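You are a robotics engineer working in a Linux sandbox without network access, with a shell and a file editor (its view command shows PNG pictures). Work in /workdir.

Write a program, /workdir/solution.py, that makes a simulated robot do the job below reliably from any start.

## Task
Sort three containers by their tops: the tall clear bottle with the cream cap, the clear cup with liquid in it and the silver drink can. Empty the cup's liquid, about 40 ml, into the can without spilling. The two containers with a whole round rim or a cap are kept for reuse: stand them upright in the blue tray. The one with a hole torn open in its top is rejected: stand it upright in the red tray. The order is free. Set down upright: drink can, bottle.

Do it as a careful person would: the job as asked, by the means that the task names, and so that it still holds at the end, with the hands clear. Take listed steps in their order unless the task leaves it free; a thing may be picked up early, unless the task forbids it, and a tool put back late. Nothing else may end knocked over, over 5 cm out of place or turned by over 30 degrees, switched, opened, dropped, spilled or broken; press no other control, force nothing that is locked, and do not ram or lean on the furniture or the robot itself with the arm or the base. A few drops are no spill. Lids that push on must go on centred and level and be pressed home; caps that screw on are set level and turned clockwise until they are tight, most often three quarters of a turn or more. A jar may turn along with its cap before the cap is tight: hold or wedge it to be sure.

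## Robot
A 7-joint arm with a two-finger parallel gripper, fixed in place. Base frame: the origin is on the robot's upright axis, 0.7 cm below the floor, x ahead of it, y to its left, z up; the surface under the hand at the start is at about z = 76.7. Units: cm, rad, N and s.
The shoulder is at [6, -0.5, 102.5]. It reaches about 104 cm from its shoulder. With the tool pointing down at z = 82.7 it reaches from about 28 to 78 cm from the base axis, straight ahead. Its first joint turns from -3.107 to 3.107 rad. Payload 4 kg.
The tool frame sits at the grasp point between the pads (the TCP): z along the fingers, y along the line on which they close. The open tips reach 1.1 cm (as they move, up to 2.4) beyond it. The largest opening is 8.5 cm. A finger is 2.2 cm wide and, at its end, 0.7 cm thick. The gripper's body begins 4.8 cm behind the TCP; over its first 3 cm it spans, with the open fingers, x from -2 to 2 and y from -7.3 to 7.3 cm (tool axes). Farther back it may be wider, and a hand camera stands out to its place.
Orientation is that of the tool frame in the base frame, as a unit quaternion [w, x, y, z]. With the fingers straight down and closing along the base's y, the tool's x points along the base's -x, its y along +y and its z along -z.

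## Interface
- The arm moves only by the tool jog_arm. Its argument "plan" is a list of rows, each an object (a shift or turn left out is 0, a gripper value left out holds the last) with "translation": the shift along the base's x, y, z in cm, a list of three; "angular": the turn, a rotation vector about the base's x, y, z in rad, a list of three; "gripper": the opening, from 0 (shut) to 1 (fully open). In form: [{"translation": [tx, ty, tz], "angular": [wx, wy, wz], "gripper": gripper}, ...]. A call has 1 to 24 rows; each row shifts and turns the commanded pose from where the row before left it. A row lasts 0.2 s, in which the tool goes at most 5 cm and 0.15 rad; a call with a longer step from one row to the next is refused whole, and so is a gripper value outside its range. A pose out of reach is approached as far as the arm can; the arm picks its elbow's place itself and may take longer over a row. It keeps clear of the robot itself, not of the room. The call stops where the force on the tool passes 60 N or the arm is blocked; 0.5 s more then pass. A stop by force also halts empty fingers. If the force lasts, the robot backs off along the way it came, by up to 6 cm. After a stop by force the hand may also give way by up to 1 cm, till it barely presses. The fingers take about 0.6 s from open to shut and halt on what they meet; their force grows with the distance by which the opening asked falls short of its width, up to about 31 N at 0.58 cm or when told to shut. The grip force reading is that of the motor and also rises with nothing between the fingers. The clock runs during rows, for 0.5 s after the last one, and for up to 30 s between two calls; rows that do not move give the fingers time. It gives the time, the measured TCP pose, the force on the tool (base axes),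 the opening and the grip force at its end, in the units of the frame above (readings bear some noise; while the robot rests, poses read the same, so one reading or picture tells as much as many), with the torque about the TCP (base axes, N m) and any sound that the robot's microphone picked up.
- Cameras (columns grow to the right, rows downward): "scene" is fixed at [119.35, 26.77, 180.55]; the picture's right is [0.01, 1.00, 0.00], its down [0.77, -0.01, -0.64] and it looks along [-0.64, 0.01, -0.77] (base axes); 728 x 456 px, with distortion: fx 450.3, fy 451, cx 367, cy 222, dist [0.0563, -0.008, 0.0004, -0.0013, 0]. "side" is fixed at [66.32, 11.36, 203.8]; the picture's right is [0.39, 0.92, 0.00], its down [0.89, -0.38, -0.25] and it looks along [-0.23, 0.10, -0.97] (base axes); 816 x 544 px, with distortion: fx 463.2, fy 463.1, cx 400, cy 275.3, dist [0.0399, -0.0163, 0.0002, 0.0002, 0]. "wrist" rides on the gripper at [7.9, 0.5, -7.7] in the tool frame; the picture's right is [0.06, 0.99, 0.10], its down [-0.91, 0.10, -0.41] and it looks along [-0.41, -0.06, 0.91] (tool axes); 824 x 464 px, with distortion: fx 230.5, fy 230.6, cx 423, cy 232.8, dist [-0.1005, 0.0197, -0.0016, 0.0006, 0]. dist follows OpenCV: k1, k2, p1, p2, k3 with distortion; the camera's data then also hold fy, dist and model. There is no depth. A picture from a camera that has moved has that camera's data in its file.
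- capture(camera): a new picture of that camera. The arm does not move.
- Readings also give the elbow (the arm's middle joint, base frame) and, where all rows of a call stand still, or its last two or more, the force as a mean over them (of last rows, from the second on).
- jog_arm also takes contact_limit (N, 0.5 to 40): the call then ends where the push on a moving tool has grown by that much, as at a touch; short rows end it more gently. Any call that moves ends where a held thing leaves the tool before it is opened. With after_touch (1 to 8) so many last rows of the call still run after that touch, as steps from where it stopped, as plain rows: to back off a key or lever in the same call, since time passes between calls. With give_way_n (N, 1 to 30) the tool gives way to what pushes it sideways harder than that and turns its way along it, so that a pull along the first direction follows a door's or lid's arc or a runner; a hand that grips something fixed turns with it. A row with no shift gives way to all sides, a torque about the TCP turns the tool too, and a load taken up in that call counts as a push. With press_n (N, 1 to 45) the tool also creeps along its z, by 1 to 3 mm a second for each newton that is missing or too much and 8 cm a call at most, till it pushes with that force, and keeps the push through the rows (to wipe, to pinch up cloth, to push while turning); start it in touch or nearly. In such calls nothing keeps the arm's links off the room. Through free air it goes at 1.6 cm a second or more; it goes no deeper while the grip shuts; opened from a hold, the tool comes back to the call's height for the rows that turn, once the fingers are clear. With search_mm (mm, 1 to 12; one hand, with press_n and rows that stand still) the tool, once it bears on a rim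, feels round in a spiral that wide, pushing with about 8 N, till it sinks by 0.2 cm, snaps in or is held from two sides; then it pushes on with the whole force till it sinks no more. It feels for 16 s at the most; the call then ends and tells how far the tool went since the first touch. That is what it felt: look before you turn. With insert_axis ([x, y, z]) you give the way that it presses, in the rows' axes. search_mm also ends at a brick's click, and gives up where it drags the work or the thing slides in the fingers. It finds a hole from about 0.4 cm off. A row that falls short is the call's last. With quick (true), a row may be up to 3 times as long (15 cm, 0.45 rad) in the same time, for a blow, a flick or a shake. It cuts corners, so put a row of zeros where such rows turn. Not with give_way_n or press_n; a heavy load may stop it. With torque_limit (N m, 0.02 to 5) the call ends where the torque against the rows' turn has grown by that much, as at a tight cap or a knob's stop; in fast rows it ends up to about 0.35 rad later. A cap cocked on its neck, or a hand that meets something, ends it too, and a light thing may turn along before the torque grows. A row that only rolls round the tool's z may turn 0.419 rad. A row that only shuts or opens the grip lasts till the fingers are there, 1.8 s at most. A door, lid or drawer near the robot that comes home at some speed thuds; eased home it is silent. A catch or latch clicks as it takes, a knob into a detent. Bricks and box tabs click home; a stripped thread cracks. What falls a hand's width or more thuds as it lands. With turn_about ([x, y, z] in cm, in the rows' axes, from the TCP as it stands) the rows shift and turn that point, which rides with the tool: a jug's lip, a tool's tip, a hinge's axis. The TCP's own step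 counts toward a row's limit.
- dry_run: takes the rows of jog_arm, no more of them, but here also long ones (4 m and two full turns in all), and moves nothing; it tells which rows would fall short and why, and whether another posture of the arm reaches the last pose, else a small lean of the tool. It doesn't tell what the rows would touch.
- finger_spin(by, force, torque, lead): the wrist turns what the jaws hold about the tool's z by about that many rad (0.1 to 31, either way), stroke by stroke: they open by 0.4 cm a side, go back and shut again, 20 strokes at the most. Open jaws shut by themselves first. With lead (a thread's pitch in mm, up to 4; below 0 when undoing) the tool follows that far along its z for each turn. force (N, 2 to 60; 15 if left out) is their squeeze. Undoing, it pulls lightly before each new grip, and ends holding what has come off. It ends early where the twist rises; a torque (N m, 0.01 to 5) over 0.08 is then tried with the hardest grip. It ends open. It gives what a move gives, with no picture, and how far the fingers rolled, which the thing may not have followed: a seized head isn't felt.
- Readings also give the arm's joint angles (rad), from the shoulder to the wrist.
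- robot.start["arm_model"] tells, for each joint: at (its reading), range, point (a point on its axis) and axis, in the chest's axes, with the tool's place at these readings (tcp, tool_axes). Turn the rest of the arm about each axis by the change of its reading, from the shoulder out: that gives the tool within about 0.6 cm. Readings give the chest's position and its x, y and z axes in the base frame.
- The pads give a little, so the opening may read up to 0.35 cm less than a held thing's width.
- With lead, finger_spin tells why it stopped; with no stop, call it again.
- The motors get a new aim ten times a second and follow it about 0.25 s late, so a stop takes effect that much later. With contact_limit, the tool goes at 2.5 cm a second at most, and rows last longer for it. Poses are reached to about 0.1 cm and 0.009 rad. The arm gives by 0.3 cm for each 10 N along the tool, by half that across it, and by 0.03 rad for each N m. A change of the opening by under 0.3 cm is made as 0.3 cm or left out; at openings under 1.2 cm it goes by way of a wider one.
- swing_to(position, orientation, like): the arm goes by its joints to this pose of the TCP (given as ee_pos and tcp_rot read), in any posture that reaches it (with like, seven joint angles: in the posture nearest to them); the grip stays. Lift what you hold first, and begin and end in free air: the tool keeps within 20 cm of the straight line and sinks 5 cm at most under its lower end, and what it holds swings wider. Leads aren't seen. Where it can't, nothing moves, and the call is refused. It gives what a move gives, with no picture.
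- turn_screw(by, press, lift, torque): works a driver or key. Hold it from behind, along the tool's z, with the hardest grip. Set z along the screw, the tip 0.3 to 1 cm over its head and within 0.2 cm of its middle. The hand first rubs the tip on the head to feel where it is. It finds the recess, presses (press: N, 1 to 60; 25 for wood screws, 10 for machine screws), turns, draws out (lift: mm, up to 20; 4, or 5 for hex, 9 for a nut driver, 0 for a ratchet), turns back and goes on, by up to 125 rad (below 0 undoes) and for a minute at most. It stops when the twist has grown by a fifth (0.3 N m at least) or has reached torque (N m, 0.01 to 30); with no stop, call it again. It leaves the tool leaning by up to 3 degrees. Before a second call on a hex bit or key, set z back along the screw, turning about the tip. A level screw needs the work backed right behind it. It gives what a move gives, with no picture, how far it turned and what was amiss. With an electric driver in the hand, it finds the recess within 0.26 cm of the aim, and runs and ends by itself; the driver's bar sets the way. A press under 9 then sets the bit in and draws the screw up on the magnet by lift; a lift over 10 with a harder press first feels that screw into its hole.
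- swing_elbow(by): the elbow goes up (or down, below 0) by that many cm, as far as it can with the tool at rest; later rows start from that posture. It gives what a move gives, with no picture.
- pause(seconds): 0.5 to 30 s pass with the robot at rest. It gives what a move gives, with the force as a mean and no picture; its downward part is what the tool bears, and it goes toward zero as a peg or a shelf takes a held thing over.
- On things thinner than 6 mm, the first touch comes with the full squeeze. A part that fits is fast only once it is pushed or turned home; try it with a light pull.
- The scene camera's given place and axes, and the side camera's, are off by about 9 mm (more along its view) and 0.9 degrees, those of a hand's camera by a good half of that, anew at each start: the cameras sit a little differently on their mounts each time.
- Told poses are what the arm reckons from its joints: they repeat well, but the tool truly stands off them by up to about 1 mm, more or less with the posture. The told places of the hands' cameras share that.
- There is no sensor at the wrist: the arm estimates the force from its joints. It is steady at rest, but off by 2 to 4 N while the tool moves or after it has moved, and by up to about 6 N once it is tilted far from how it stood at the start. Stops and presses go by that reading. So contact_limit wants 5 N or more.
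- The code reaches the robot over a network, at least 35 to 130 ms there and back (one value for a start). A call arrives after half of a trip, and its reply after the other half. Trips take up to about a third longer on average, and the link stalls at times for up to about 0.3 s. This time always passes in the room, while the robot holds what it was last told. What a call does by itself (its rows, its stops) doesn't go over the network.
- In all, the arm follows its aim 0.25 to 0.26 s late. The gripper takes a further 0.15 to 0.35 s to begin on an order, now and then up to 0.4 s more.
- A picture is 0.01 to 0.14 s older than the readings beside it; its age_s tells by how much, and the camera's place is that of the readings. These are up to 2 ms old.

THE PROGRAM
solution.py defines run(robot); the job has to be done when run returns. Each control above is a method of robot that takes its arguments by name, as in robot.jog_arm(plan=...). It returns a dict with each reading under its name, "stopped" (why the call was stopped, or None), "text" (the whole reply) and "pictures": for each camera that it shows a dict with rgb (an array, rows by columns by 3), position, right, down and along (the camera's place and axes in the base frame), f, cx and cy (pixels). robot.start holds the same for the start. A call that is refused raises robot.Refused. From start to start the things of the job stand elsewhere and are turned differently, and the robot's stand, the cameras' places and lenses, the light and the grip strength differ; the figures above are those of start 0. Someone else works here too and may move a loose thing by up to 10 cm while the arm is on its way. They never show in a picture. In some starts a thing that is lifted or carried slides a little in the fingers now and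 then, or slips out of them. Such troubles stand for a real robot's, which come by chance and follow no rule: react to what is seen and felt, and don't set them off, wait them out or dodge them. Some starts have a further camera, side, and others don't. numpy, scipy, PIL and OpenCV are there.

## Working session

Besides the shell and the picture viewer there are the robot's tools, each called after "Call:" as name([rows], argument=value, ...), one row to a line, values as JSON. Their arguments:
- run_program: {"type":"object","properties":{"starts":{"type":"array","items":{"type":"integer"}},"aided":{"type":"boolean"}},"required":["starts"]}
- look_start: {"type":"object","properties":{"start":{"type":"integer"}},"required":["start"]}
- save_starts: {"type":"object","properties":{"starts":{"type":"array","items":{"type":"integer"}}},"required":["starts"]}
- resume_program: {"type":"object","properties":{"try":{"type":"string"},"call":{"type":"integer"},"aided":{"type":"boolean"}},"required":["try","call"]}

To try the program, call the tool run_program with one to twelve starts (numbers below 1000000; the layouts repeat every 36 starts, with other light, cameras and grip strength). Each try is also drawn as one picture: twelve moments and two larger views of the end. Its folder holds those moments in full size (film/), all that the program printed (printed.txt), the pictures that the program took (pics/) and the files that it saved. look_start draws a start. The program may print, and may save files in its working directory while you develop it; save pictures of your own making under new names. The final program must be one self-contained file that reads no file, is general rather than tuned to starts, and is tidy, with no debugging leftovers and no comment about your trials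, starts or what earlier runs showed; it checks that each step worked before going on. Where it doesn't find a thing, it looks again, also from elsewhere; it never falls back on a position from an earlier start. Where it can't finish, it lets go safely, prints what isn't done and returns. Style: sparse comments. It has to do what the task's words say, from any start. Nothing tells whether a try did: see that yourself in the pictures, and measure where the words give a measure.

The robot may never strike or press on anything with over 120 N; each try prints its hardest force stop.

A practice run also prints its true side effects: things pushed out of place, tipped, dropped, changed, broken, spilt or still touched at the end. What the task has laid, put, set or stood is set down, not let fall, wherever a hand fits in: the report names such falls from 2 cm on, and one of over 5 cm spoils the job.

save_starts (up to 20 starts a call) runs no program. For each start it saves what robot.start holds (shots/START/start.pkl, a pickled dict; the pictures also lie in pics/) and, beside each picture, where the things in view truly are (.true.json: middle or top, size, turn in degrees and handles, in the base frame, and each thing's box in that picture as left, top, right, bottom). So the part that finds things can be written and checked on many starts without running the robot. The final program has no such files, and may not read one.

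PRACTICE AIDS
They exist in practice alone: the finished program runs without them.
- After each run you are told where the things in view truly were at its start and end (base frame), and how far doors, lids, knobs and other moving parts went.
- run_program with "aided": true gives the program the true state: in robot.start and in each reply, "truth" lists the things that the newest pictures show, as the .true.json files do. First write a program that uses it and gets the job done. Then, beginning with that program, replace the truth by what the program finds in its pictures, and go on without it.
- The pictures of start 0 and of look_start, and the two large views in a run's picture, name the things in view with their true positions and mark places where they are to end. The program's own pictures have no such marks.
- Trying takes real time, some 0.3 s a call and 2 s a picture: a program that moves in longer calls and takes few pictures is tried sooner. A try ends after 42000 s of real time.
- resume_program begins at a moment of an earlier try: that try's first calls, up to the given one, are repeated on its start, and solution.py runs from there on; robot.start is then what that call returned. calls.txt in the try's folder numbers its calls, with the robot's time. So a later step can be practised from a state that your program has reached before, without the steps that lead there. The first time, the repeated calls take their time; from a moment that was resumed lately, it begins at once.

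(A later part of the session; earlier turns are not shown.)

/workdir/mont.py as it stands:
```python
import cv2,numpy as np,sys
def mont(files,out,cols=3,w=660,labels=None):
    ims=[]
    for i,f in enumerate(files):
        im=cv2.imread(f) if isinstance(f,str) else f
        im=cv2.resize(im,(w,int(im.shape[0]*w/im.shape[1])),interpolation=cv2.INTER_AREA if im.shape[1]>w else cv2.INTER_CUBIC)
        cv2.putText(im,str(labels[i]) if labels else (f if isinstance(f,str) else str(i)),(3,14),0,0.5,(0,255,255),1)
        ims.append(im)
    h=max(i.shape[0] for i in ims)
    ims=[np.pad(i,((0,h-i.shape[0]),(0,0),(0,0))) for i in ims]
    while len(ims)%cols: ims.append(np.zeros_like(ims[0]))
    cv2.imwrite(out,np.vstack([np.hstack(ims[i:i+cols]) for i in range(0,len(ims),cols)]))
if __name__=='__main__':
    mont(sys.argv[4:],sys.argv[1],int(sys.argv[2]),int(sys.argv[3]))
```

View /workdir/v/a.png

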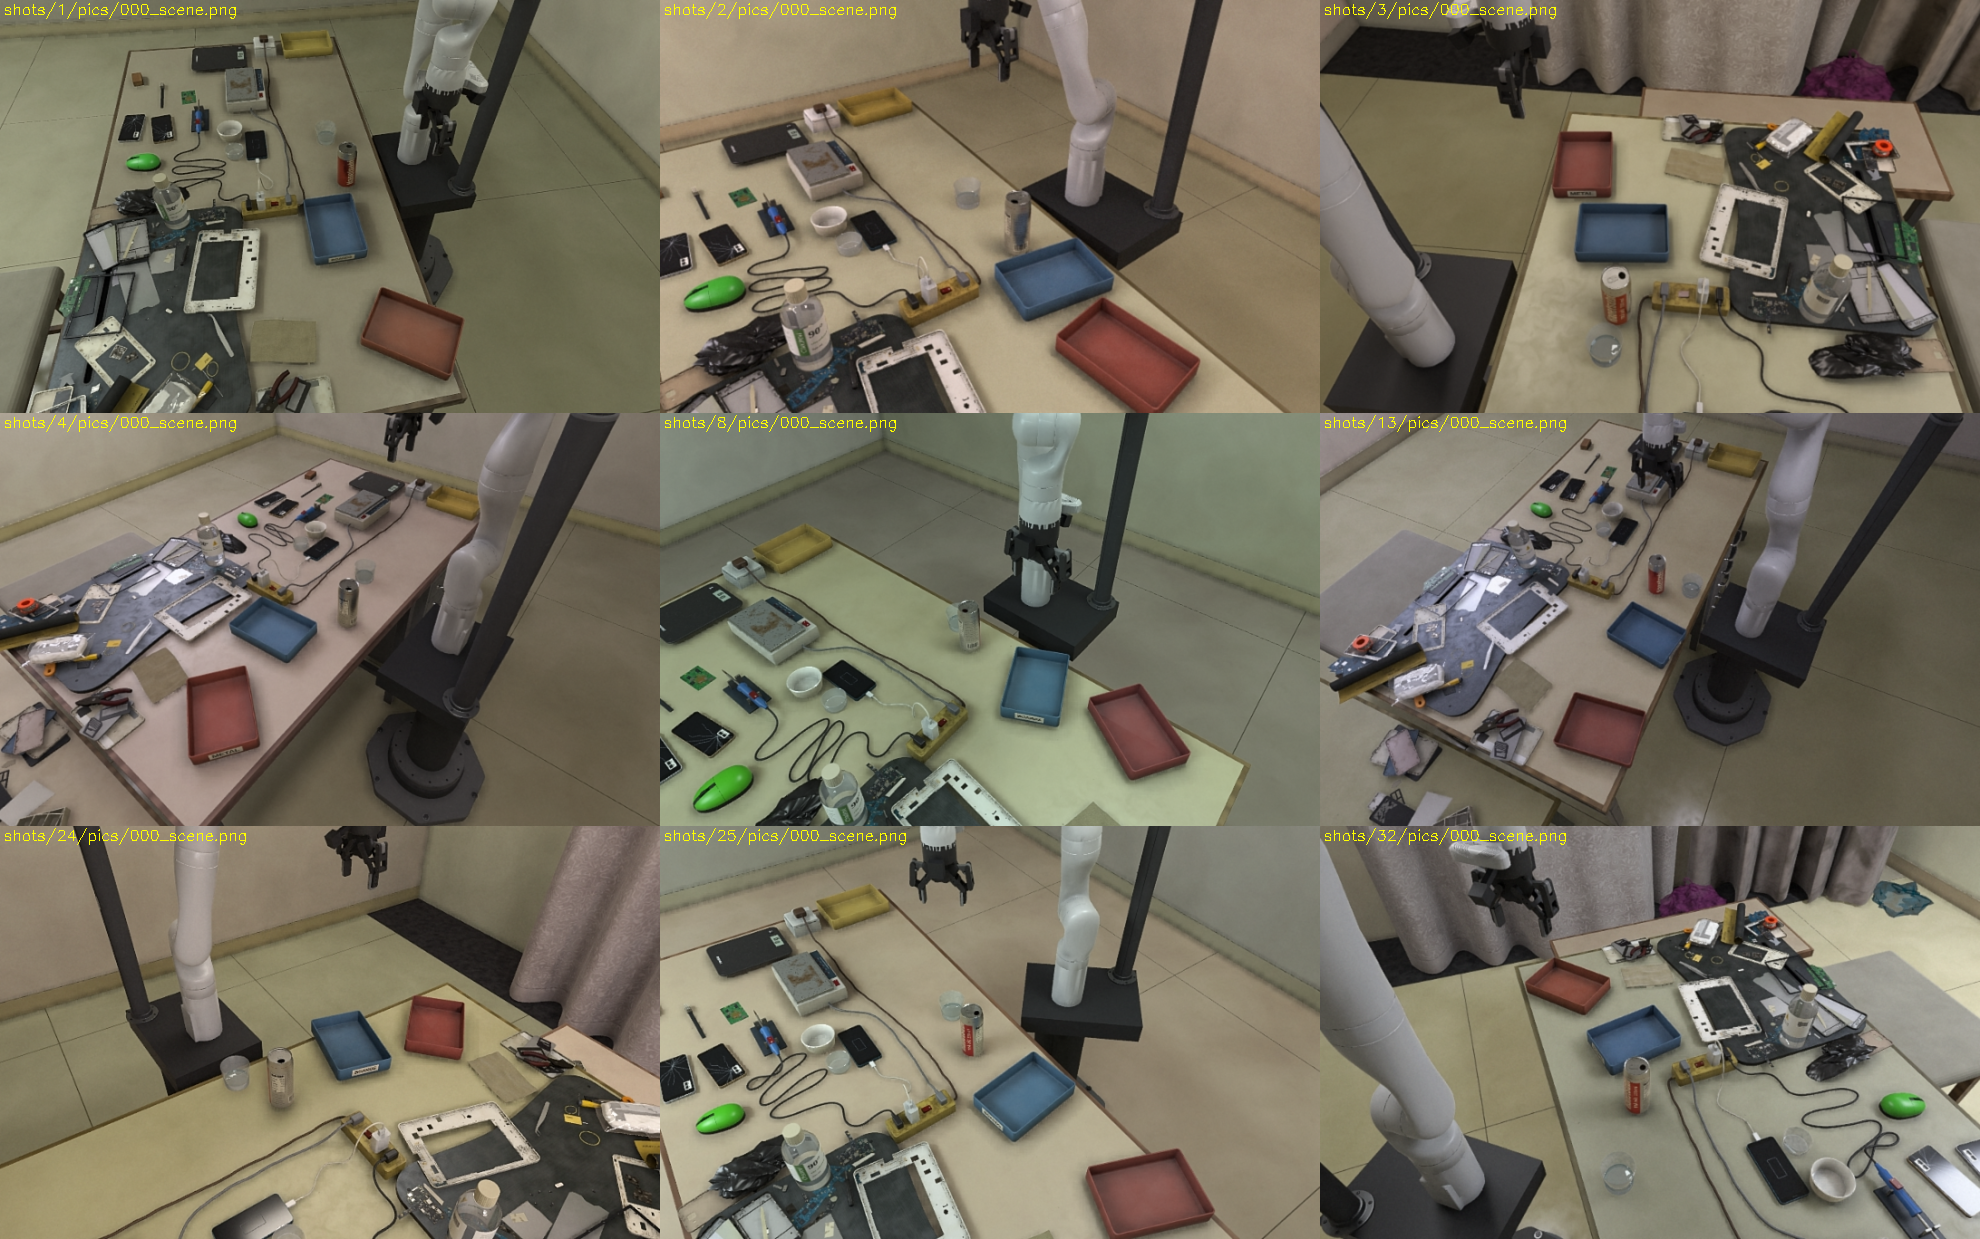

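View /workdir/v/b.png

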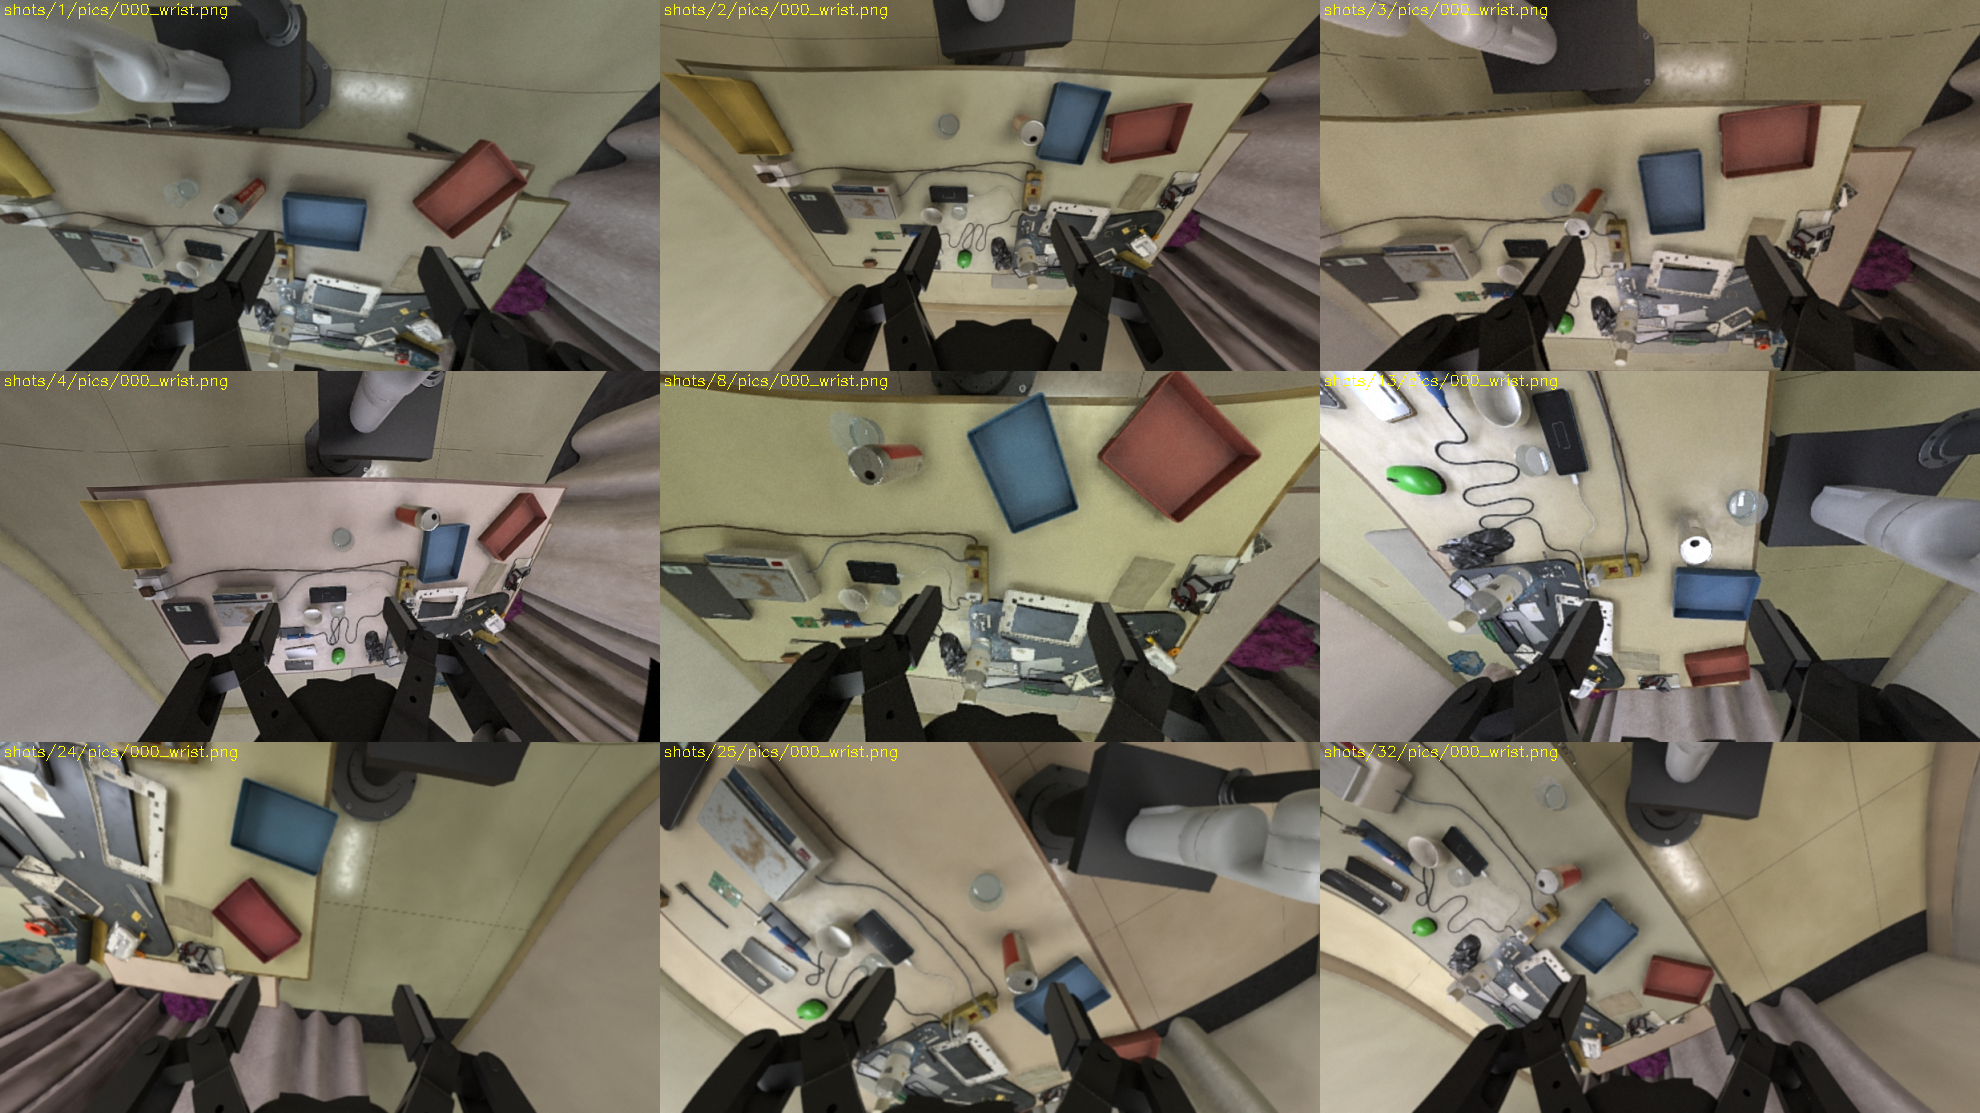

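```bash
cd /workdir && cat > base.py <<'E'
import numpy as np, pickle
from scipy.spatial.transform import Rotation as Rot
def rot_of(r):
    q=r['tcp_rot']; return Rot.from_quat([q[1],q[2],q[3],q[0]]).as_matrix()
def quat_of(R):
    q=Rot.from_matrix(R).as_quat(); return [float(q[3]),float(q[0]),float(q[1]),float(q[2])]
def tool(az,pitch,roll=0):
    # pitch: 90 = down, 0 = level along az. roll 0: camera on the near/under side
    a,p=np.radians(az),np.radians(pitch)
    z=np.array([np.cos(a)*np.cos(p),np.sin(a)*np.cos(p),-np.sin(p)])
    y=np.array([-np.sin(a),np.cos(a),0]); x=np.cross(y,z)
    return np.column_stack([x,y,z])@Rot.from_rotvec([0,0,np.radians(roll)]).as_matrix()
class Arm:
    def __init__(s,robot): s.robot=robot; s.r=robot.start; s.n=0
    @property
    def p(s): return np.array(s.r['ee_pos'],float)
    @property
    def R(s): return rot_of(s.r)
    def go(s,p=None,R=None,g=None,step=4.,turn=0.14,**kw):
        d=np.zeros(3) if p is None else np.array(p,float)-s.p
        w=np.zeros(3) if R is None else Rot.from_matrix(R@s.R.T).as_rotvec()
        n=int(max(1,np.ceil(np.linalg.norm(d)/step),np.ceil(np.linalg.norm(w)/turn)))
        row={'translation':(d/n).tolist(),'angular':(w/n).tolist()}
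        if g is not None: row['gripper']=g
        while n>0:
            s.r=s.robot.jog_arm(plan=[row]*min(n,24),**kw); n-=24
            if s.r['stopped']: print('STOP',s.r['stopped']); break
        return s.r
    def snap(s,name,cam='wrist'):
        r=s.robot.capture(camera=cam)
        pickle.dump(r,open(f'{name}.pkl','wb'))
        return r
def truth(r): return {t['name']:t for t in r['truth']}
E
cat base.py > solution.py; cat >> solution.py <<'E'
def run(robot):
    A=Arm(robot)
    print(robot.start['truth'])
    T=truth(robot.start)
    can=np.array(T['empty drink can']['centre']); cup=np.array(T['alcohol dipping cup']['centre']); bot=np.array(T['alcohol bottle']['centre'])
    r=A.go([can[0]+6,can[1],108],tool(0,90))
    print({k:v for k,v in r.items() if k not in('pictures','truth')}, list(r['pictures']))
    r=A.snap('can0')
    print({k:v for k,v in r.items() if k not in('pictures','truth')}, list(r['pictures']))
    A.go([can[0]+6,can[1],96]); A.snap('can1')
    A.go([can[0]+6,can[1],105])
    A.go([cup[0]+6,cup[1],105]); A.snap('cup0')
    A.go([cup[0]+6,cup[1],88]); A.snap('cup1')
    A.go([cup[0],cup[1],86]); A.snap('cup2')
    A.go([cup[0],cup[1],110])
    print(A.r['text'])
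    print(robot.dry_run(plan=[{'angular':[0,0,3.1]}]))
    print(robot.dry_run(plan=[{'angular':[0,0,-3.1]}]))
    A.r=robot.swing_to(position=[55,15,115],orientation=quat_of(tool(15,45,180)))
    print(A.r['text']); A.snap('bot0')
    A.go([70,19.5,105],tool(15,30,180)); A.snap('bot1'); print(A.r['text'])
    A.go([78,22,95],tool(15,20,180)); A.snap('bot2'); print(A.r['text'])
    A.go([78,22,108],tool(15,30,180))
    A.go([84,24,105],tool(15,50,180)); A.snap('bot3'); print(A.r['text'])
E
```

```text
(no output)
```

Call:
run_program(starts=[0], aided=true)

```text
start 0: the program ran to its end; ended at 25 s after 23 calls; force stops 0; side effects: none; picture: runs/003_start0/film.png
truly, at the start (base frame, cm): alcohol dipping cup middle [38.8, -4.4, 79.7], turned -113.0 degrees; empty drink can middle [30.3, 12.0, 84.0], turned 58.0 degrees; blue sorting tray middle [39.7, 37.9, 78.7], turned -9.0 degrees; red sorting tray middle [30.7, 69.4, 78.7], turned 176.0 degrees; alcohol bottle middle [86.7, 24.3, 86.3], turned -157.0 degrees
truly, at the end (base frame, cm): alcohol dipping cup middle [38.8, -4.4, 79.7], turned -113.0 degrees; empty drink can middle [30.3, 12.0, 84.0], turned 58.0 degrees; blue sorting tray middle [39.7, 37.9, 78.7], turned -9.0 degrees; red sorting tray middle [30.7, 69.4, 78.7], turned 176.0 degrees; alcohol bottle middle [86.7, 24.3, 86.3], turned -157.0 degrees; bottle cap middle [86.7, 24.3, 94.5], turned -157.0 degrees; grey phone board middle [78.8, 21.8, 78.1], turned -91.0 degrees; long blue tablet board middle [86.5, 28.3, 78.0], turned -91.0 degrees; cream side rail middle [76.6, 26.9, 78.0], turned -93.0 degrees; jack flex board middle [90.9, 27.6, 78.0], turned -74.0 degrees; earpiece speaker middle [92.2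, 24.6, 78.0], turned -116.0 degrees; black precision screwdriver middle [82.8, 32.4, 78.4], turned -103.0 degrees; black antenna flex middle [86.3, 32.1, 78.0], turned -92.0 degrees; dark green phone board middle [75.3, 24.0, 78.0], turned -91.0 degrees; antenna clip middle [93.4, 24.6, 78.0], turned -76.0 degrees; graphite foil scrap middle [93.1, 28.1, 77.9], its own corners [[92.1, 29.1, 77.9], [92.5, 26.9, 77.9], [94.1, 27.2, 77.9], [93.7, 29.3, 77.9]], 100% lying open
truly, parts that move: heating plate switch turns from -11 (shut) to 11 (open) degrees: -11 at the start, -11 to -11 on the way, -11 at the end; power strip switch turns from -11 (shut) to 11 (open) degrees: -11 at the start, -11 to -11 on the way, -11 at the end
, 'yaw': 89.0, 'tilt': 90, 'foot_top_z': [76.7, 77.5]}, {'name': 'heating plate switch', 'centre': [58.3, -26.8, 81.6], 'handles': [[58.3, -26.8, 81.9]], 'moves': 'turns', 'axis': [1.0, -0.02, 0.0], 'pivot': [58.3, -26.8, 81.5], 'now': -11.0, 'shut_open': [-11.0, 11.0]}, {'name': 'white charging plug', 'centre': [62.7, 2.5, 77.1], 'size': [0.6, 1.1, 2.6], 'yaw': 84.0, 'tilt': 90, 'foot_top_z': [76.8, 77.4]}, {'name': 'white charging lead', 'centre': [62.5, 15.6, 81.0], 'corners': [[63.0, 24.8, 86.1], [63.0, 24.8, 86.1], [62.7, 3.7, 77.1], [62.7, 3.7, 77.1]], 'top_z': 88.0}, {'name': 'grey heating plate plug', 'centre': [55.2, 24.6, 79.8], 'size': [1.8, 3.0, 3.4], 'yaw': -1.0, 'tilt': 0, 'foot_top_z': [78.1, 81.5]}, {'name': 'clear screw pot', 'centre': [69.6, -1.9, 78.1], 'size': [6.0, 5.8, 2.8], 'yaw': -91.0, 'tilt': 0, 'foot_top_z': [76.7, 79.5]}], 'pictures': {}}
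t: 16.7
ee_pos: [55.01, 14.99, 115.01]
tcp_rot: [-0.048, 0.916, 0.119, 0.38]
force: [-1.0, -1.1, 2.6]
torque: [0.39, 0.15, 0.15]
grip_width: 8.51
grip_force: 0.0
joint angles: [1.913, -0.318, 1.262, 1.869, 0.815, 0.719, -0.738]
elbow: [11.08, -11.51, 142.61]
chest position: [0.0, 0.02, 102.49]
chest axes: [[1.0, 0.0, 0.0], [0.0, 1.0, 0.0], [0.0, 0.0, 1.0]]
t: 19.0
ee_pos: [70.02, 19.51, 104.93]
tcp_rot: [-0.067, 0.859, 0.116, 0.494]
force: [-1.8, -1.3, 1.4]
torque: [0.37, 0.21, 0.11]
grip_width: 8.51
grip_force: 0.1
joint angles: [2.648, -0.684, 1.962, 1.911, 2.086, 0.634, -1.728]
elbow: [29.7, -11.09, 135.4]
joints allow a turn about the tool's z of: [2.443, -5.411]
chest position: [0.01, 0.02, 102.49]
chest axes: [[1.0, 0.0, 0.0], [0.0, 1.0, 0.0], [0.0, 0.0, 1.0]]
t: 20.5
ee_pos: [77.97, 22.04, 95.13]
tcp_rot: [-0.075, 0.812, 0.106, 0.569]
force: [-4.1, 0.7, 0.5]
torque: [0.37, -0.06, -0.34]
grip_width: 8.51
grip_force: 0.0
joint angles: [2.773, -1.155, 1.998, 1.831, 2.717, 0.937, -1.936]
elbow: [42.2, -12.4, 119.99]
joints allow a turn about the tool's z of: [2.443, -5.585]
chest position: [-0.01, 0.02, 102.49]
chest axes: [[1.0, 0.0, 0.0001], [0.0, 1.0, 0.0], [-0.0001, 0.0, 1.0]]
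t: 25.2
ee_pos: [83.97, 24.02, 105.07]
tcp_rot: [-0.045, 0.931, 0.125, 0.339]
force: [-0.8, 1.0, 2.5]
torque: [-0.02, 0.16, -0.13]
grip_width: 8.51
grip_force: 0.2
joint angles: [3.033, -1.061, 1.812, 0.88, 1.374, 1.108, -0.541]
elbow: [42.42, -2.59, 123.49]
joints allow a turn about the tool's z of: [2.443, -3.491]
chest position: [0.0, 0.02, 102.49]
chest axes: [[1.0, 0.0, 0.0], [0.0, 1.0, 0.0], [0.0, 0.0, 1.0]]
```

```bash
cd /workdir; ls runs/003_start0 runs/003_start0/pics; cat runs/003_start0/calls.txt | cut -c1-200; cut -c1-900 runs/003_start0/printed.txt | head -20
```

```text
runs/003_start0:
bot0.pkl
bot1.pkl
bot2.pkl
bot3.pkl
calls.txt
can0.pkl
can1.pkl
cup0.pkl
cup1.pkl
cup2.pkl
film
film.png
pics
printed.txt
solution.py

runs/003_start0/pics:
000_scene.json
000_scene.png
000_side.json
000_side.png
000_wrist.json
000_wrist.png
002_wrist.json
002_wrist.png
004_wrist.json
004_wrist.png
007_wrist.json
007_wrist.png
010_wrist.json
010_wrist.png
012_wrist.json
012_wrist.png
018_wrist.json
018_wrist.png
020_wrist.json
020_wrist.png
022_wrist.json
022_wrist.png
026_wrist.json
026_wrist.png
1 1.3 s jog_arm
2 1.4 s capture
3 2.2 s jog_arm
4 2.3 s capture
5 3.1 s jog_arm
6 4.5 s jog_arm
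7 4.6 s capture
8 6.2 s jog_arm
9 6.3 s capture
10 7.3 s jog_arm
11 7.4 s capture
12 9.2 s jog_arm
13 9.3 s dry_run
14 9.4 s dry_run
15 16.7 s swing_to
16 16.8 s capture
17 19.0 s jog_arm
18 19.1 s capture
19 20.5 s jog_arm
20 20.6 s capture
21 22.9 s jog_arm
22 25.2 s jog_arm
23 25.3 s capture
[{'name': 'alcohol dipping cup', 'centre': [38.8, -4.4, 79.7], 'size': [7.0, 6.8, 6.0], 'yaw': -113.0, 'tilt': 0, 'foot_top_z': [76.7, 82.7]}, {'name': 'empty drink can', 'centre': [30.3, 12.0, 84.0], 'size': [5.8, 5.7, 14.6], 'yaw': 58.0, 'tilt': 0, 'foot_top_z': [76.7, 91.3]}, {'name': 'blue sorting tray', 'centre': [39.7, 37.9, 78.7], 'size': [14.5, 21.0, 4.0], 'yaw': -9.0, 'tilt': 0, 'foot_top_z': [76.7, 80.7]}, {'name': 'red sorting tray', 'centre': [30.7, 69.4, 78.7], 'size': [14.5, 21.0, 4.0], 'yaw': 176.0, 'tilt': 0, 'foot_top_z': [76.7, 80.7]}, {'name': 'alcohol bottle', 'centre': [86.7, 24.3, 86.3], 'size': [6.7, 6.7, 16.8], 'yaw': -157.0, 'tilt': 0, 'foot_top_z': [77.9, 94.7]}]
{'stopped': None, 'text': "t: 1.3\nee_pos: [36.95, -2.27, 116.97]\ntcp_rot: [0.001, 0.0, 1.0, 0.001]\nforce: [-1.1, -0.9, 0.7]\ntorque: [0.2, -0.25, 0.02]\ngrip_width: 8.51\ngrip_force: 0.3\njoint angles: [0.073, -0.012, 0.15, 1.475, 0.0, 1.676, -3.065]\nelbow: [5.68, -0.61, 144.57]\nout of reach, approached as far as the arm can: row 2 (row 2: joint 7 at its end (1 is at the shoulder); short by 2.3 cm and 0.0 rad)\njoints allow a turn about the tool's z of: [0.0, -6.109]\nchest position: [0.0, 0.02, 102.49]\nchest axes: [[1.0, 0.0, 0.0], [0.0, 1.0, 0.0], [0.0, 0.0, 1.0]]", 't': 1.3, 'ee_pos': [36.95, -2.27, 116.97], 'tcp_rot': [0.001, 0.0, 1.0, 0.001], 'force': [-1.1, -0.9, 0.7], 'torque': [0.2, -0.25, 0.02], 'grip_width': 8.51, 'grip_force': 0.3, 'joint angles': [0.073, -0.012, 0.15, 1.475, 0.0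, 1.676, -3.065], 'elbow': [5.68, -0.61, 144.57], 'out of reach, approached as far as the arm
{'stopped': None, 'text': 'taken', 'taken': ''} ['wrist']
t: 9.2
ee_pos: [38.78, -4.34, 109.98]
tcp_rot: [0.003, 0.001, 1.0, 0.001]
force: [0.9, 0.3, 3.0]
torque: [-0.04, 0.07, 0.08]
grip_width: 8.51
grip_force: 0.1
joint angles: [0.084, 0.035, 0.232, 1.651, -0.01, 1.452, -2.993]
elbow: [7.68, -0.4, 144.51]
joints allow a turn about the tool's z of: [0.0, -5.934]
chest position: [0.0, 0.02, 102.49]
chest axes: [[1.0, 0.0, 0.0], [0.0, 1.0, 0.0], [0.0, 0.0, 1.0]]
{'stopped': None, 'text': 'every row is in reach', 'every row is in reach': '', 'truth': [{'name': 'alcohol dipping cup', 'centre': [38.8, -4.4, 79.7], 'size': [7.0, 6.8, 6.0], 'yaw': -113.0, 'tilt': 0, 'foot_top_z': [76.7, 82.7]}, {'name': 'empty drink can', 'centre': [30.3, 12.0, 84.0], 'size': [5.8, 5.7, 14.6], 'yaw': 58.0, 'tilt': 0, 'foot_top_z': [76.7, 91.3]}, {'name': 'blue sorting tray', 'centre': [39.7, 37.9, 78.7], 'size': [14.5, 21.0, 4.0], 'yaw': -9.0, 'tilt': 0, 'foot_top_z': [76.7, 80.7]}, {'name': 'red sorting tray', 'centre': [30.7, 69.4, 78.7], 'size': [14.5, 21.0, 4.0], 'yaw': 176.0, 'tilt': 0, 'foot_top_z': [76.7, 80.7]}, {'name': 'alcohol bottle', 'centre': [86.7, 24.3, 86.3], 'size': [6.7, 6.7, 16.8], 'yaw': -157.0, 'tilt': 0, 'foot_top_z': [77.9, 94.7]}, {'name': 'grey heating plate cord', 'centre': [55.2, -1.8, 77.4], 'corners': [[62.5, -24.3, 78.3], [55.2, 22.2, 8
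{'stopped': None, 'text': 'would fall short: row 1 (row 1: joint 6, 7 at its end (1 is at the shoulder); short by 0.1 cm and 1.833 rad; another posture of the arm reaches the last pose)', 'would fall short': 'row 1 (row 1: joint 6, 7 at its end (1 is at the shoulder); short by 0.1 cm and 1.833 rad; another posture of the arm reaches the last pose)', 'truth': [{'name': 'alcohol dipping cup', 'centre': [38.8, -4.4, 79.7], 'size': [7.0, 6.8, 6.0], 'yaw': -113.0, 'tilt': 0, 'foot_top_z': [76.7, 82.7]}, {'name': 'empty drink can', 'centre': [30.3, 12.0, 84.0], 'size': [5.8, 5.7, 14.6], 'yaw': 58.0, 'tilt': 0, 'foot_top_z': [76.7, 91.3]}, {'name': 'blue sorting tray', 'centre': [39.7, 37.9, 78.7], 'size': [14.5, 21.0, 4.0], 'yaw': -9.0, 'tilt': 0, 'foot_top_z': [76.7, 80.7]}, {'name': 'red sorting tray', 'centre': [30.7, 69.4, 78.7], 'size': [14.5, 21.0, 4.0], 'yaw': 176.0, 'tilt': 0, 'foot_to
t: 16.7
ee_pos: [55.01, 14.99, 115.01]
tcp_rot: [-0.048, 0.916, 0.119, 0.38]
```

View /workdir/runs/003_start0/film.png

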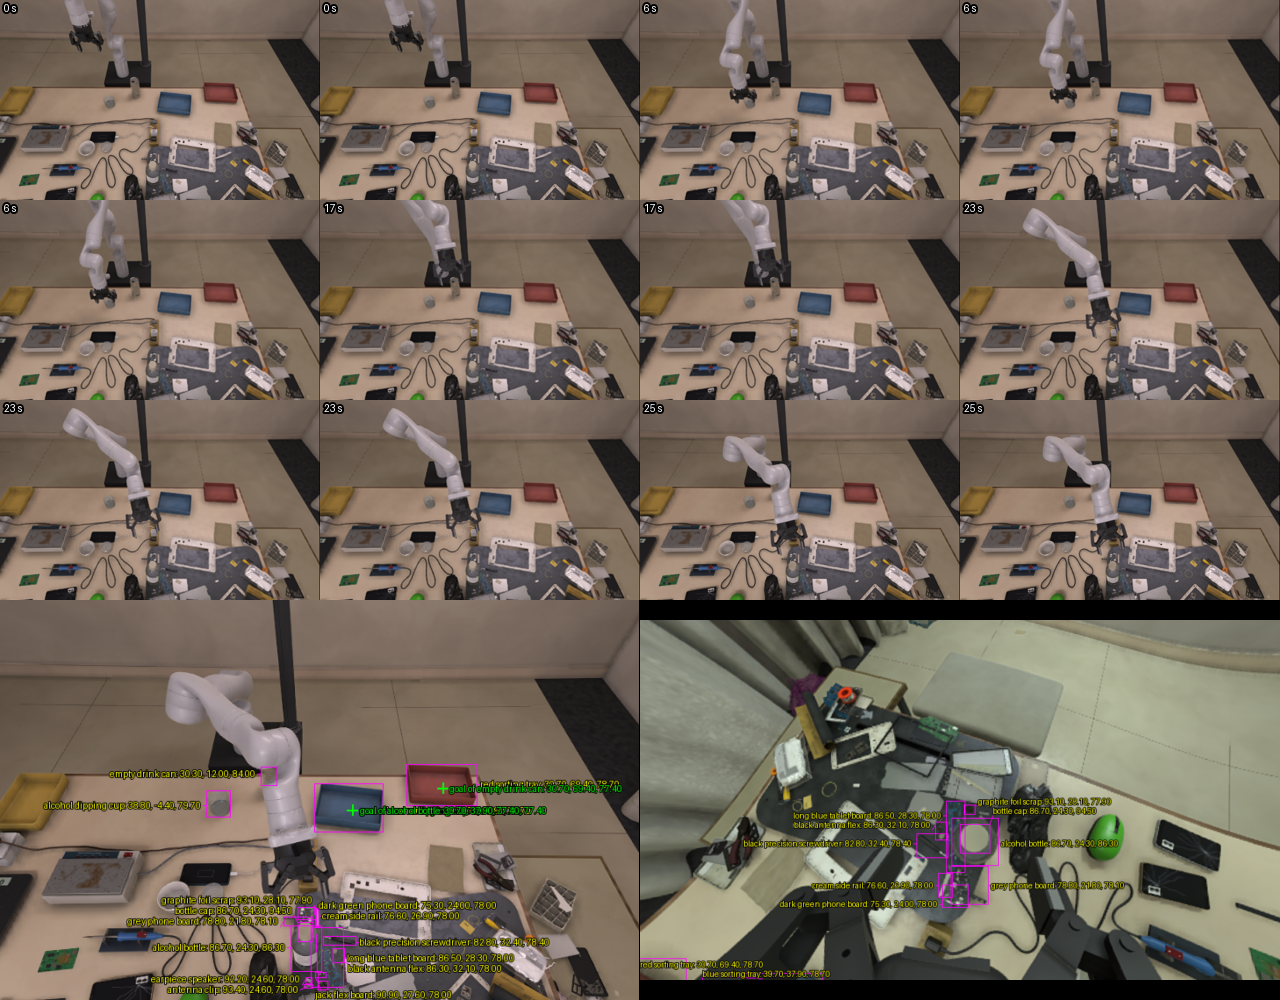

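```bash
cd /workdir && python3 mont.py v/a.png 2 824 runs/003_start0/pics/{007,010,012,018,020,022}_wrist.png
```

```text
(no output)
```

View /workdir/v/a.png

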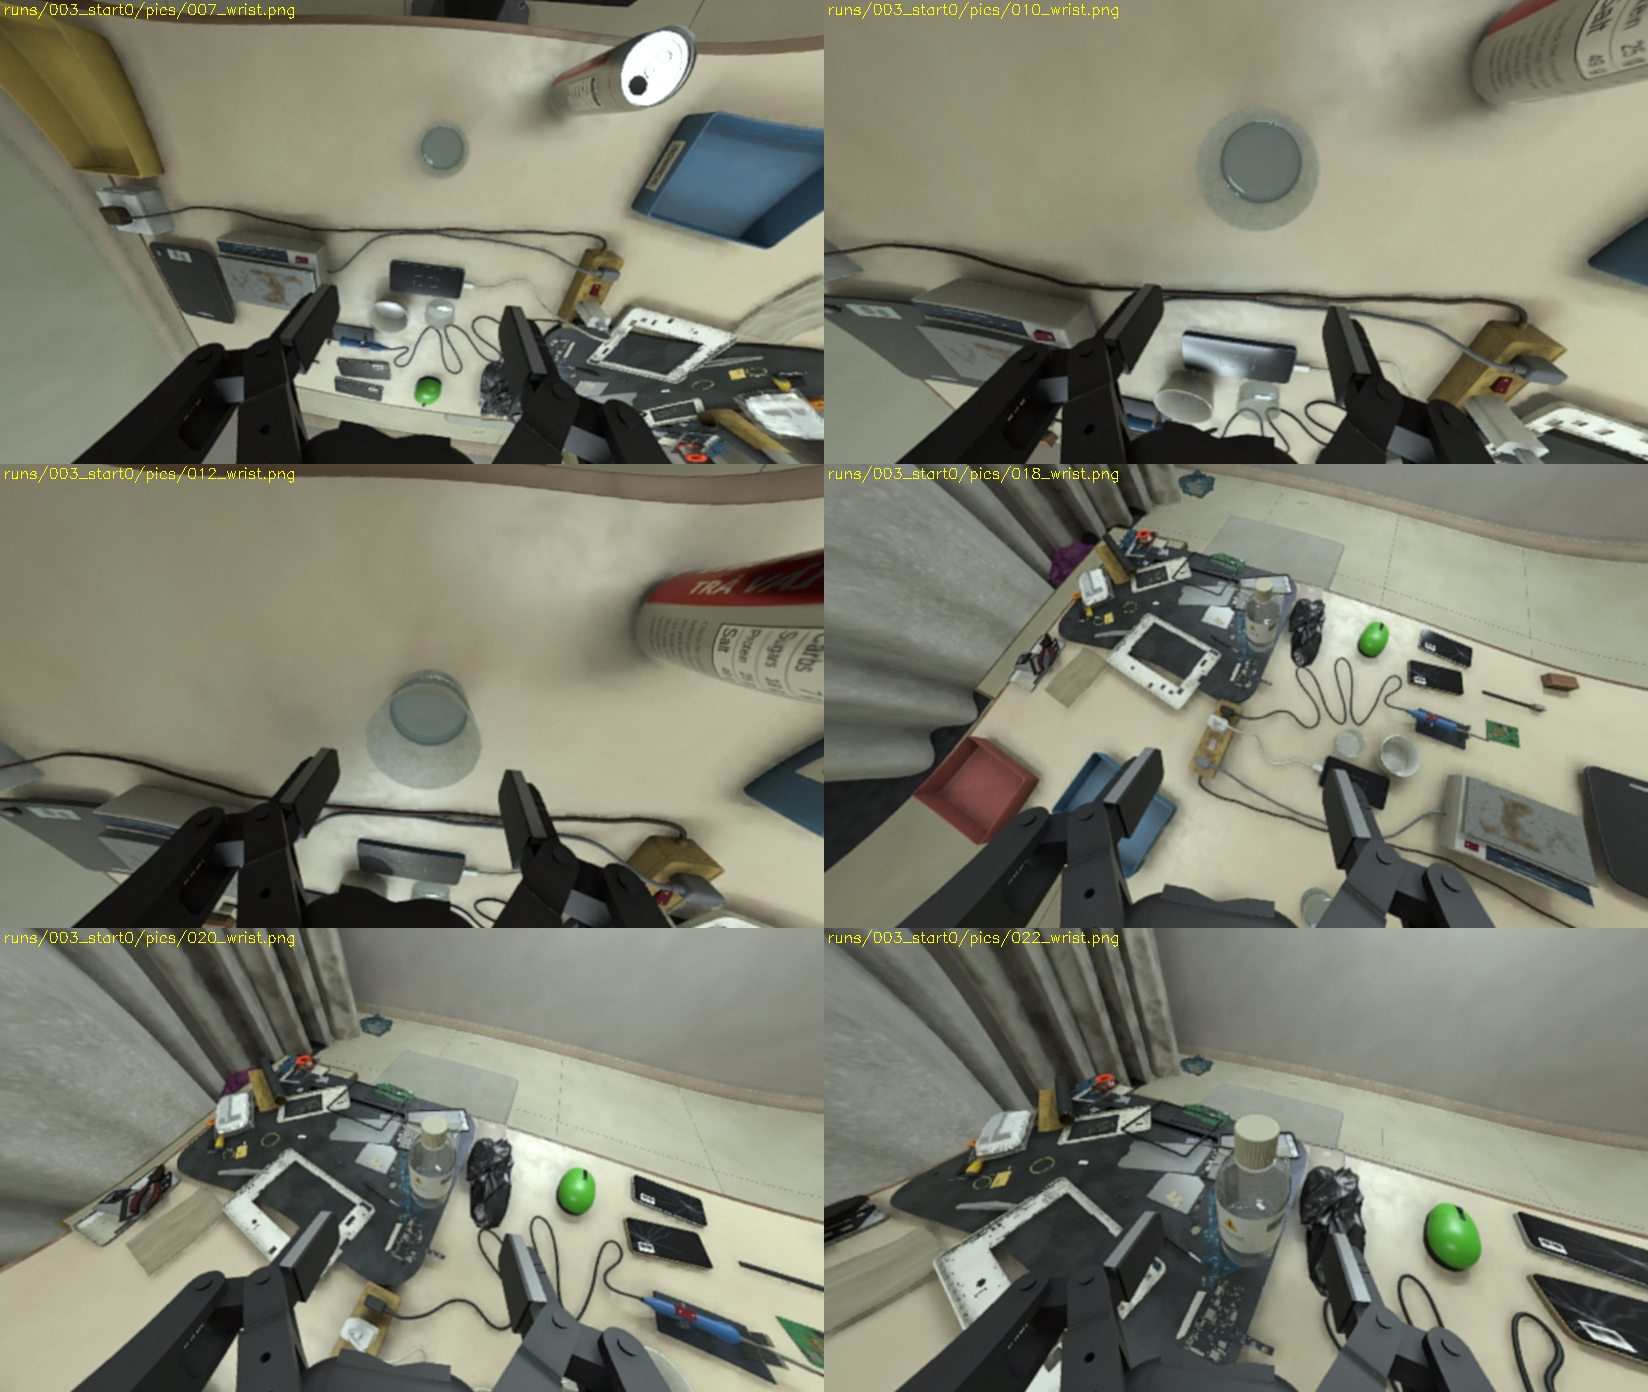

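```bash
cd /workdir && cat > k0.py <<'E'
import pickle,numpy as np
from scipy.spatial.transform import Rotation as Rot
np.set_printoptions(precision=3,suppress=True)
def fk(m,q):
    R=np.eye(3);t=np.zeros(3);P=[];Ax=[]
    for i in range(7):
        a=np.array(m['axis'][i]);p=np.array(m['point'][i])
        P.append(R@p+t);Ax.append(R@a)
        Ri=Rot.from_rotvec(a*(q[i]-m['at'][i])).as_matrix()
        t=t+R@(p-Ri@p);R=R@Ri
    return R@m['tcp']+t,R@np.array(m['tool_axes']).T,np.array(P),np.array(Ax)
for i in (0,1,13):
    s=pickle.load(open(f'shots/{i}/start.pkl','rb'));m=s['arm_model']
    print(*fk(m,np.zeros(7)),sep='\n') if i<2 else 0
for i in range(40):
    s=pickle.load(open(f'shots/{i}/start.pkl','rb'));w=s['pictures']['wrist']
    q=s['tcp_rot'];R=Rot.from_quat([*q[1:],q[0]]).as_matrix()
    print(i,np.array(s['joint angles']),R.T@(w['position']-s['ee_pos']),R.T@w['along'],w['f'],w['dist'][:2],w['model'],w['rgb'].shape[:2])
E
python3 k0.py
```

```text
[  6.008   0.134 104.462]
[[-1. -0. -0.]
 [-0. -1.  0.]
 [-0.  0.  1.]]
[[  6.      0.    -12.84 ]
 [  5.996  -0.54    0.   ]
 [  6.001  -1.172  21.042]
 [  6.004  -0.539  42.076]
 [  6.004   0.102  62.918]
 [  6.003   0.117  73.512]
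 [  6.006   0.136  90.262]]
[[ 0.  0.  1.]
 [ 0.  1.  0.]
 [ 0. -0. -1.]
 [-0.  1. -0.]
 [ 0. -0. -1.]
 [ 0.  1. -0.]
 [ 0. -0. -1.]]
[  6.005   0.141 104.462]
[[-1. -0. -0.]
 [ 0. -1.  0.]
 [-0.  0.  1.]]
[[  6.      0.    -12.84 ]
 [  6.     -0.539   0.   ]
 [  5.998  -1.174  21.034]
 [  5.998  -0.533  42.077]
 [  6.001   0.099  62.923]
 [  6.001   0.119  73.512]
 [  6.006   0.14   90.252]]
[[ 0.  0.  1.]
 [ 0.  1.  0.]
 [ 0. -0. -1.]
 [ 0.  1. -0.]
 [ 0. -0. -1.]
 [ 0.  1. -0.]
 [ 0. -0. -1.]]
0 [ 0.007  0.014  0.223  1.365 -0.005  1.761 -2.927] [ 7.875  0.535 -7.675] [-0.413 -0.062  0.909] 230.5 [-0.101  0.02 ] radial (464, 824)
1 [ 1.189  0.089 -0.031  1.511  0.003  1.541  1.92 ] [ 7.38 -0.48 -7.52] [-0.394 -0.071  0.916] 231.7 [-0.098  0.023] radial (464, 824)
2 [ 1.862 -0.452  1.229  1.433  0.443  1.841  2.601] [ 8.084  0.326 -7.906] [-0.441 -0.063  0.895] 199.7 [-0.057  0.012] radial (464, 824)
3 [ 0.988  0.061  0.044  1.386 -0.003  1.695  2.197] [ 7.89  0.28 -7.59] [-0.4   -0.02   0.916] 260.7 [-0.098  0.033] radial (464, 824)
4 [-0.209  0.014  0.192  1.428 -0.003  1.7   -2.738] [ 8.01 -0.23 -8.05] [-0.398  0.07   0.915] 198.1 [-0.074  0.011] radial (464, 824)
5 [0.726 0.052 0.005 1.297 0.    1.791 2.421] [ 8.279  0.387 -7.85 ] [-0.459  0.019  0.888] 216.8 [-0.106  0.011] radial (464, 824)
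6 [ 0.892  0.052  0.     1.553 -0.002  1.538  2.246] [ 7.986  0.474 -7.684] [-0.481  0.069  0.874] 253.1 [-0.128  0.023] radial (464, 824)
7 [ 0.101  0.222  0.576  1.351 -0.12   1.602 -2.683] [ 7.89  0.27 -8.01] [-0.417  0.046  0.908] 248.1 [-0.061  0.026] radial (464, 824)
8 [ 0.421  0.239 -0.23   1.302  0.054  1.606  2.496] [ 8.261  0.393 -8.04 ] [-0.475 -0.048  0.879] 268.4 [-0.05   0.031] radial (464, 824)
9 [ 0.553  0.236 -0.124  1.375  0.028  1.531  2.466] [ 7.61 -0.52 -7.69] [-0.482  0.066  0.873] 198.6 [-0.076  0.011] radial (464, 824)
10 [ 0.229  0.222  0.611  1.405 -0.126  1.553 -2.768] [ 8.05  0.34 -7.61] [-0.496  0.045  0.867] 238.0 [-0.109  0.025] radial (464, 824)
11 [ 1.004  0.077 -0.024  1.312  0.002  1.752  2.114] [ 7.554 -0.29  -7.785] [-0.413  0.001  0.911] 243.3 [-0.087  0.026] radial (464, 824)
12 [-0.122  0.173 -0.651  1.415  0.105  1.588  2.623] [ 8.39  0.07 -8.09] [-0.392  0.065  0.918] 266.4 [-0.087  0.037] radial (464, 824)
13 [-1.628  0.147  0.026  1.45  -0.003  1.545 -1.487] [ 7.85  0.24 -7.47] [-0.462 -0.049  0.885] 235.3 [-0.056  0.019] radial (464, 824)
14 [1.543 0.133 0.    1.48  0.    1.529 1.599] [ 8.129  0.476 -7.65 ] [-0.496  0.046  0.867] 245.4 [-0.057  0.023] radial (464, 824)
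15 [0.77  0.052 0.002 1.332 0.    1.758 2.375] [ 8.021 -0.464 -7.51 ] [-0.427  0.066  0.902] 227.7 [-0.087  0.02 ] radial (464, 824)
16 [ 1.864 -0.456  1.237  1.546  0.433  1.737  2.56 ] [ 8.546  0.053 -8.113] [-0.386 -0.057  0.921] 227.1 [-0.066  0.019] radial (464, 824)
17 [-0.332  0.023  0.185  1.412 -0.005  1.709 -2.627] [ 8.22  -0.071 -7.68 ] [-0.428  0.005  0.904] 271.4 [-0.082  0.035] radial (464, 824)
18 [-2.215 -0.459 -1.253  1.381 -0.457  1.88  -2.295] [ 7.944 -0.616 -7.905] [-0.424  0.032  0.905] 306.1 [-0.058  0.   ] radial (464, 824)
19 [ 0.038  0.031 -0.344  1.407  0.01   1.707  2.763] [ 7.919  0.506 -8.13 ] [-0.42   0.003  0.908] 211.0 [-0.081  0.016] radial (464, 824)
20 [ 1.141  0.19  -0.044  1.407  0.009  1.546  1.957] [ 7.66  0.47 -7.5 ] [-0.415  0.052  0.908] 240.8 [-0.072  0.022] radial (464, 824)
21 [ 0.653  0.239 -0.035  1.206  0.009  1.696  2.457] [ 7.469  0.435 -7.47 ] [-0.371  0.033  0.928] 212.9 [-0.09   0.013] radial (464, 824)
22 [ 0.326  0.178 -0.291  1.365  0.051  1.604  2.529] [ 7.94 -0.5  -7.69] [-0.41  -0.061  0.91 ] 202.9 [-0.056  0.013] radial (464, 824)
23 [ 0.874  0.168  0.007  1.384 -0.002  1.59   2.272] [ 7.91  0.22 -7.84] [-0.365 -0.012  0.931] 223.4 [-0.089  0.019] radial (464, 824)
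24 [-0.265  0.223  0.311  1.241 -0.068  1.686 -2.58 ] [ 7.83 -0.25 -7.44] [-0.46   0.03   0.888] 237.6 [-0.12   0.023] radial (464, 824)
25 [-1.229  0.089  0.017  1.508 -0.003  1.545 -1.897] [ 7.775  0.134 -7.776] [-0.406  0.049  0.913] 264.6 [-0.057  0.002] radial (464, 824)
26 [ 1.314  0.103 -0.009  1.529  0.     1.51   1.82 ] [ 7.53  0.1  -7.68] [-0.38   0.058  0.923] 242.3 [-0.125  0.024] radial (464, 824)
27 [ 2.108 -0.326  1.335  1.513  0.319  1.702  2.4  ] [ 8.249  0.486 -7.97 ] [-0.378 -0.011  0.926] 253.8 [-0.088  0.028] radial (464, 824)
28 [ 1.058  0.082  0.063  1.248 -0.005  1.812  2.147] [ 7.54  -0.205 -7.96 ] [-0.504  0.005  0.864] 230.6 [-0.083  0.021] radial (464, 824)
29 [ 0.426  0.239 -0.218  1.25   0.052  1.658  2.508] [ 8.39 -0.29 -8.03] [-0.495  0.053  0.867] 273.0 [-0.126  0.039] radial (464, 824)
30 [ 1.37   0.11  -0.007  1.412  0.002  1.621  1.763] [ 7.49   0.495 -7.471] [-0.466  0.023  0.885] 244.9 [-0.105  0.027] radial (464, 824)
31 [ 1.229  0.089  0.023  1.398 -0.002  1.653  1.934] [ 7.52 -0.11 -7.96] [-0.473  0.017  0.881] 213.7 [-0.049  0.015] radial (464, 824)
32 [ 0.026  0.014  0.223  1.37  -0.003  1.759 -2.943] [ 7.947 -0.254 -7.994] [-0.386  0.025  0.922] 229.8 [-0.115  0.02 ] radial (464, 824)
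33 [ 0.881  0.056 -0.014  1.403  0.     1.681  2.244] [ 7.62   0.326 -7.869] [-0.483 -0.005  0.875] 279.1 [-0.128  0.045] radial (464, 824)
34 [ 0.513  0.246 -0.166  1.176  0.042  1.723  2.475] [ 7.73  -0.426 -8.109] [-0.502 -0.044  0.864] 278.1 [-0.11  0.04] radial (464, 824)
35 [ 0.88   0.065  0.01   1.293 -0.002  1.784  2.272] [ 8.1   0.36 -8.06] [-0.422  0.031  0.906] 197.6 [-0.083  0.01 ] radial (464, 824)
36 [ 1.129  0.079 -0.005  1.527  0.     1.536  2.005] [ 7.481  0.505 -7.83 ] [-0.444  0.039  0.895] 297.3 [-0.117  0.055] radial (464, 824)
37 [ 1.965 -0.4    1.274  1.546  0.387  1.709  2.482] [ 8.46  -0.322 -7.909] [-0.466 -0.023  0.884] 211.6 [-0.09   0.014] radial (464, 824)
38 [ 0.332  0.038 -0.051  1.281  0.002  1.822  2.761] [ 7.69 -0.15 -7.9 ] [-0.463 -0.066  0.884] 197.6 [-0.07   0.012] radial (464, 824)
39 [ 1.862 -0.421  1.255  1.386  0.417  1.868  2.634] [ 8.034 -0.026 -8.096] [-0.415  0.061  0.908] 173.0 [-0.052  0.006] radial (464, 824)
```

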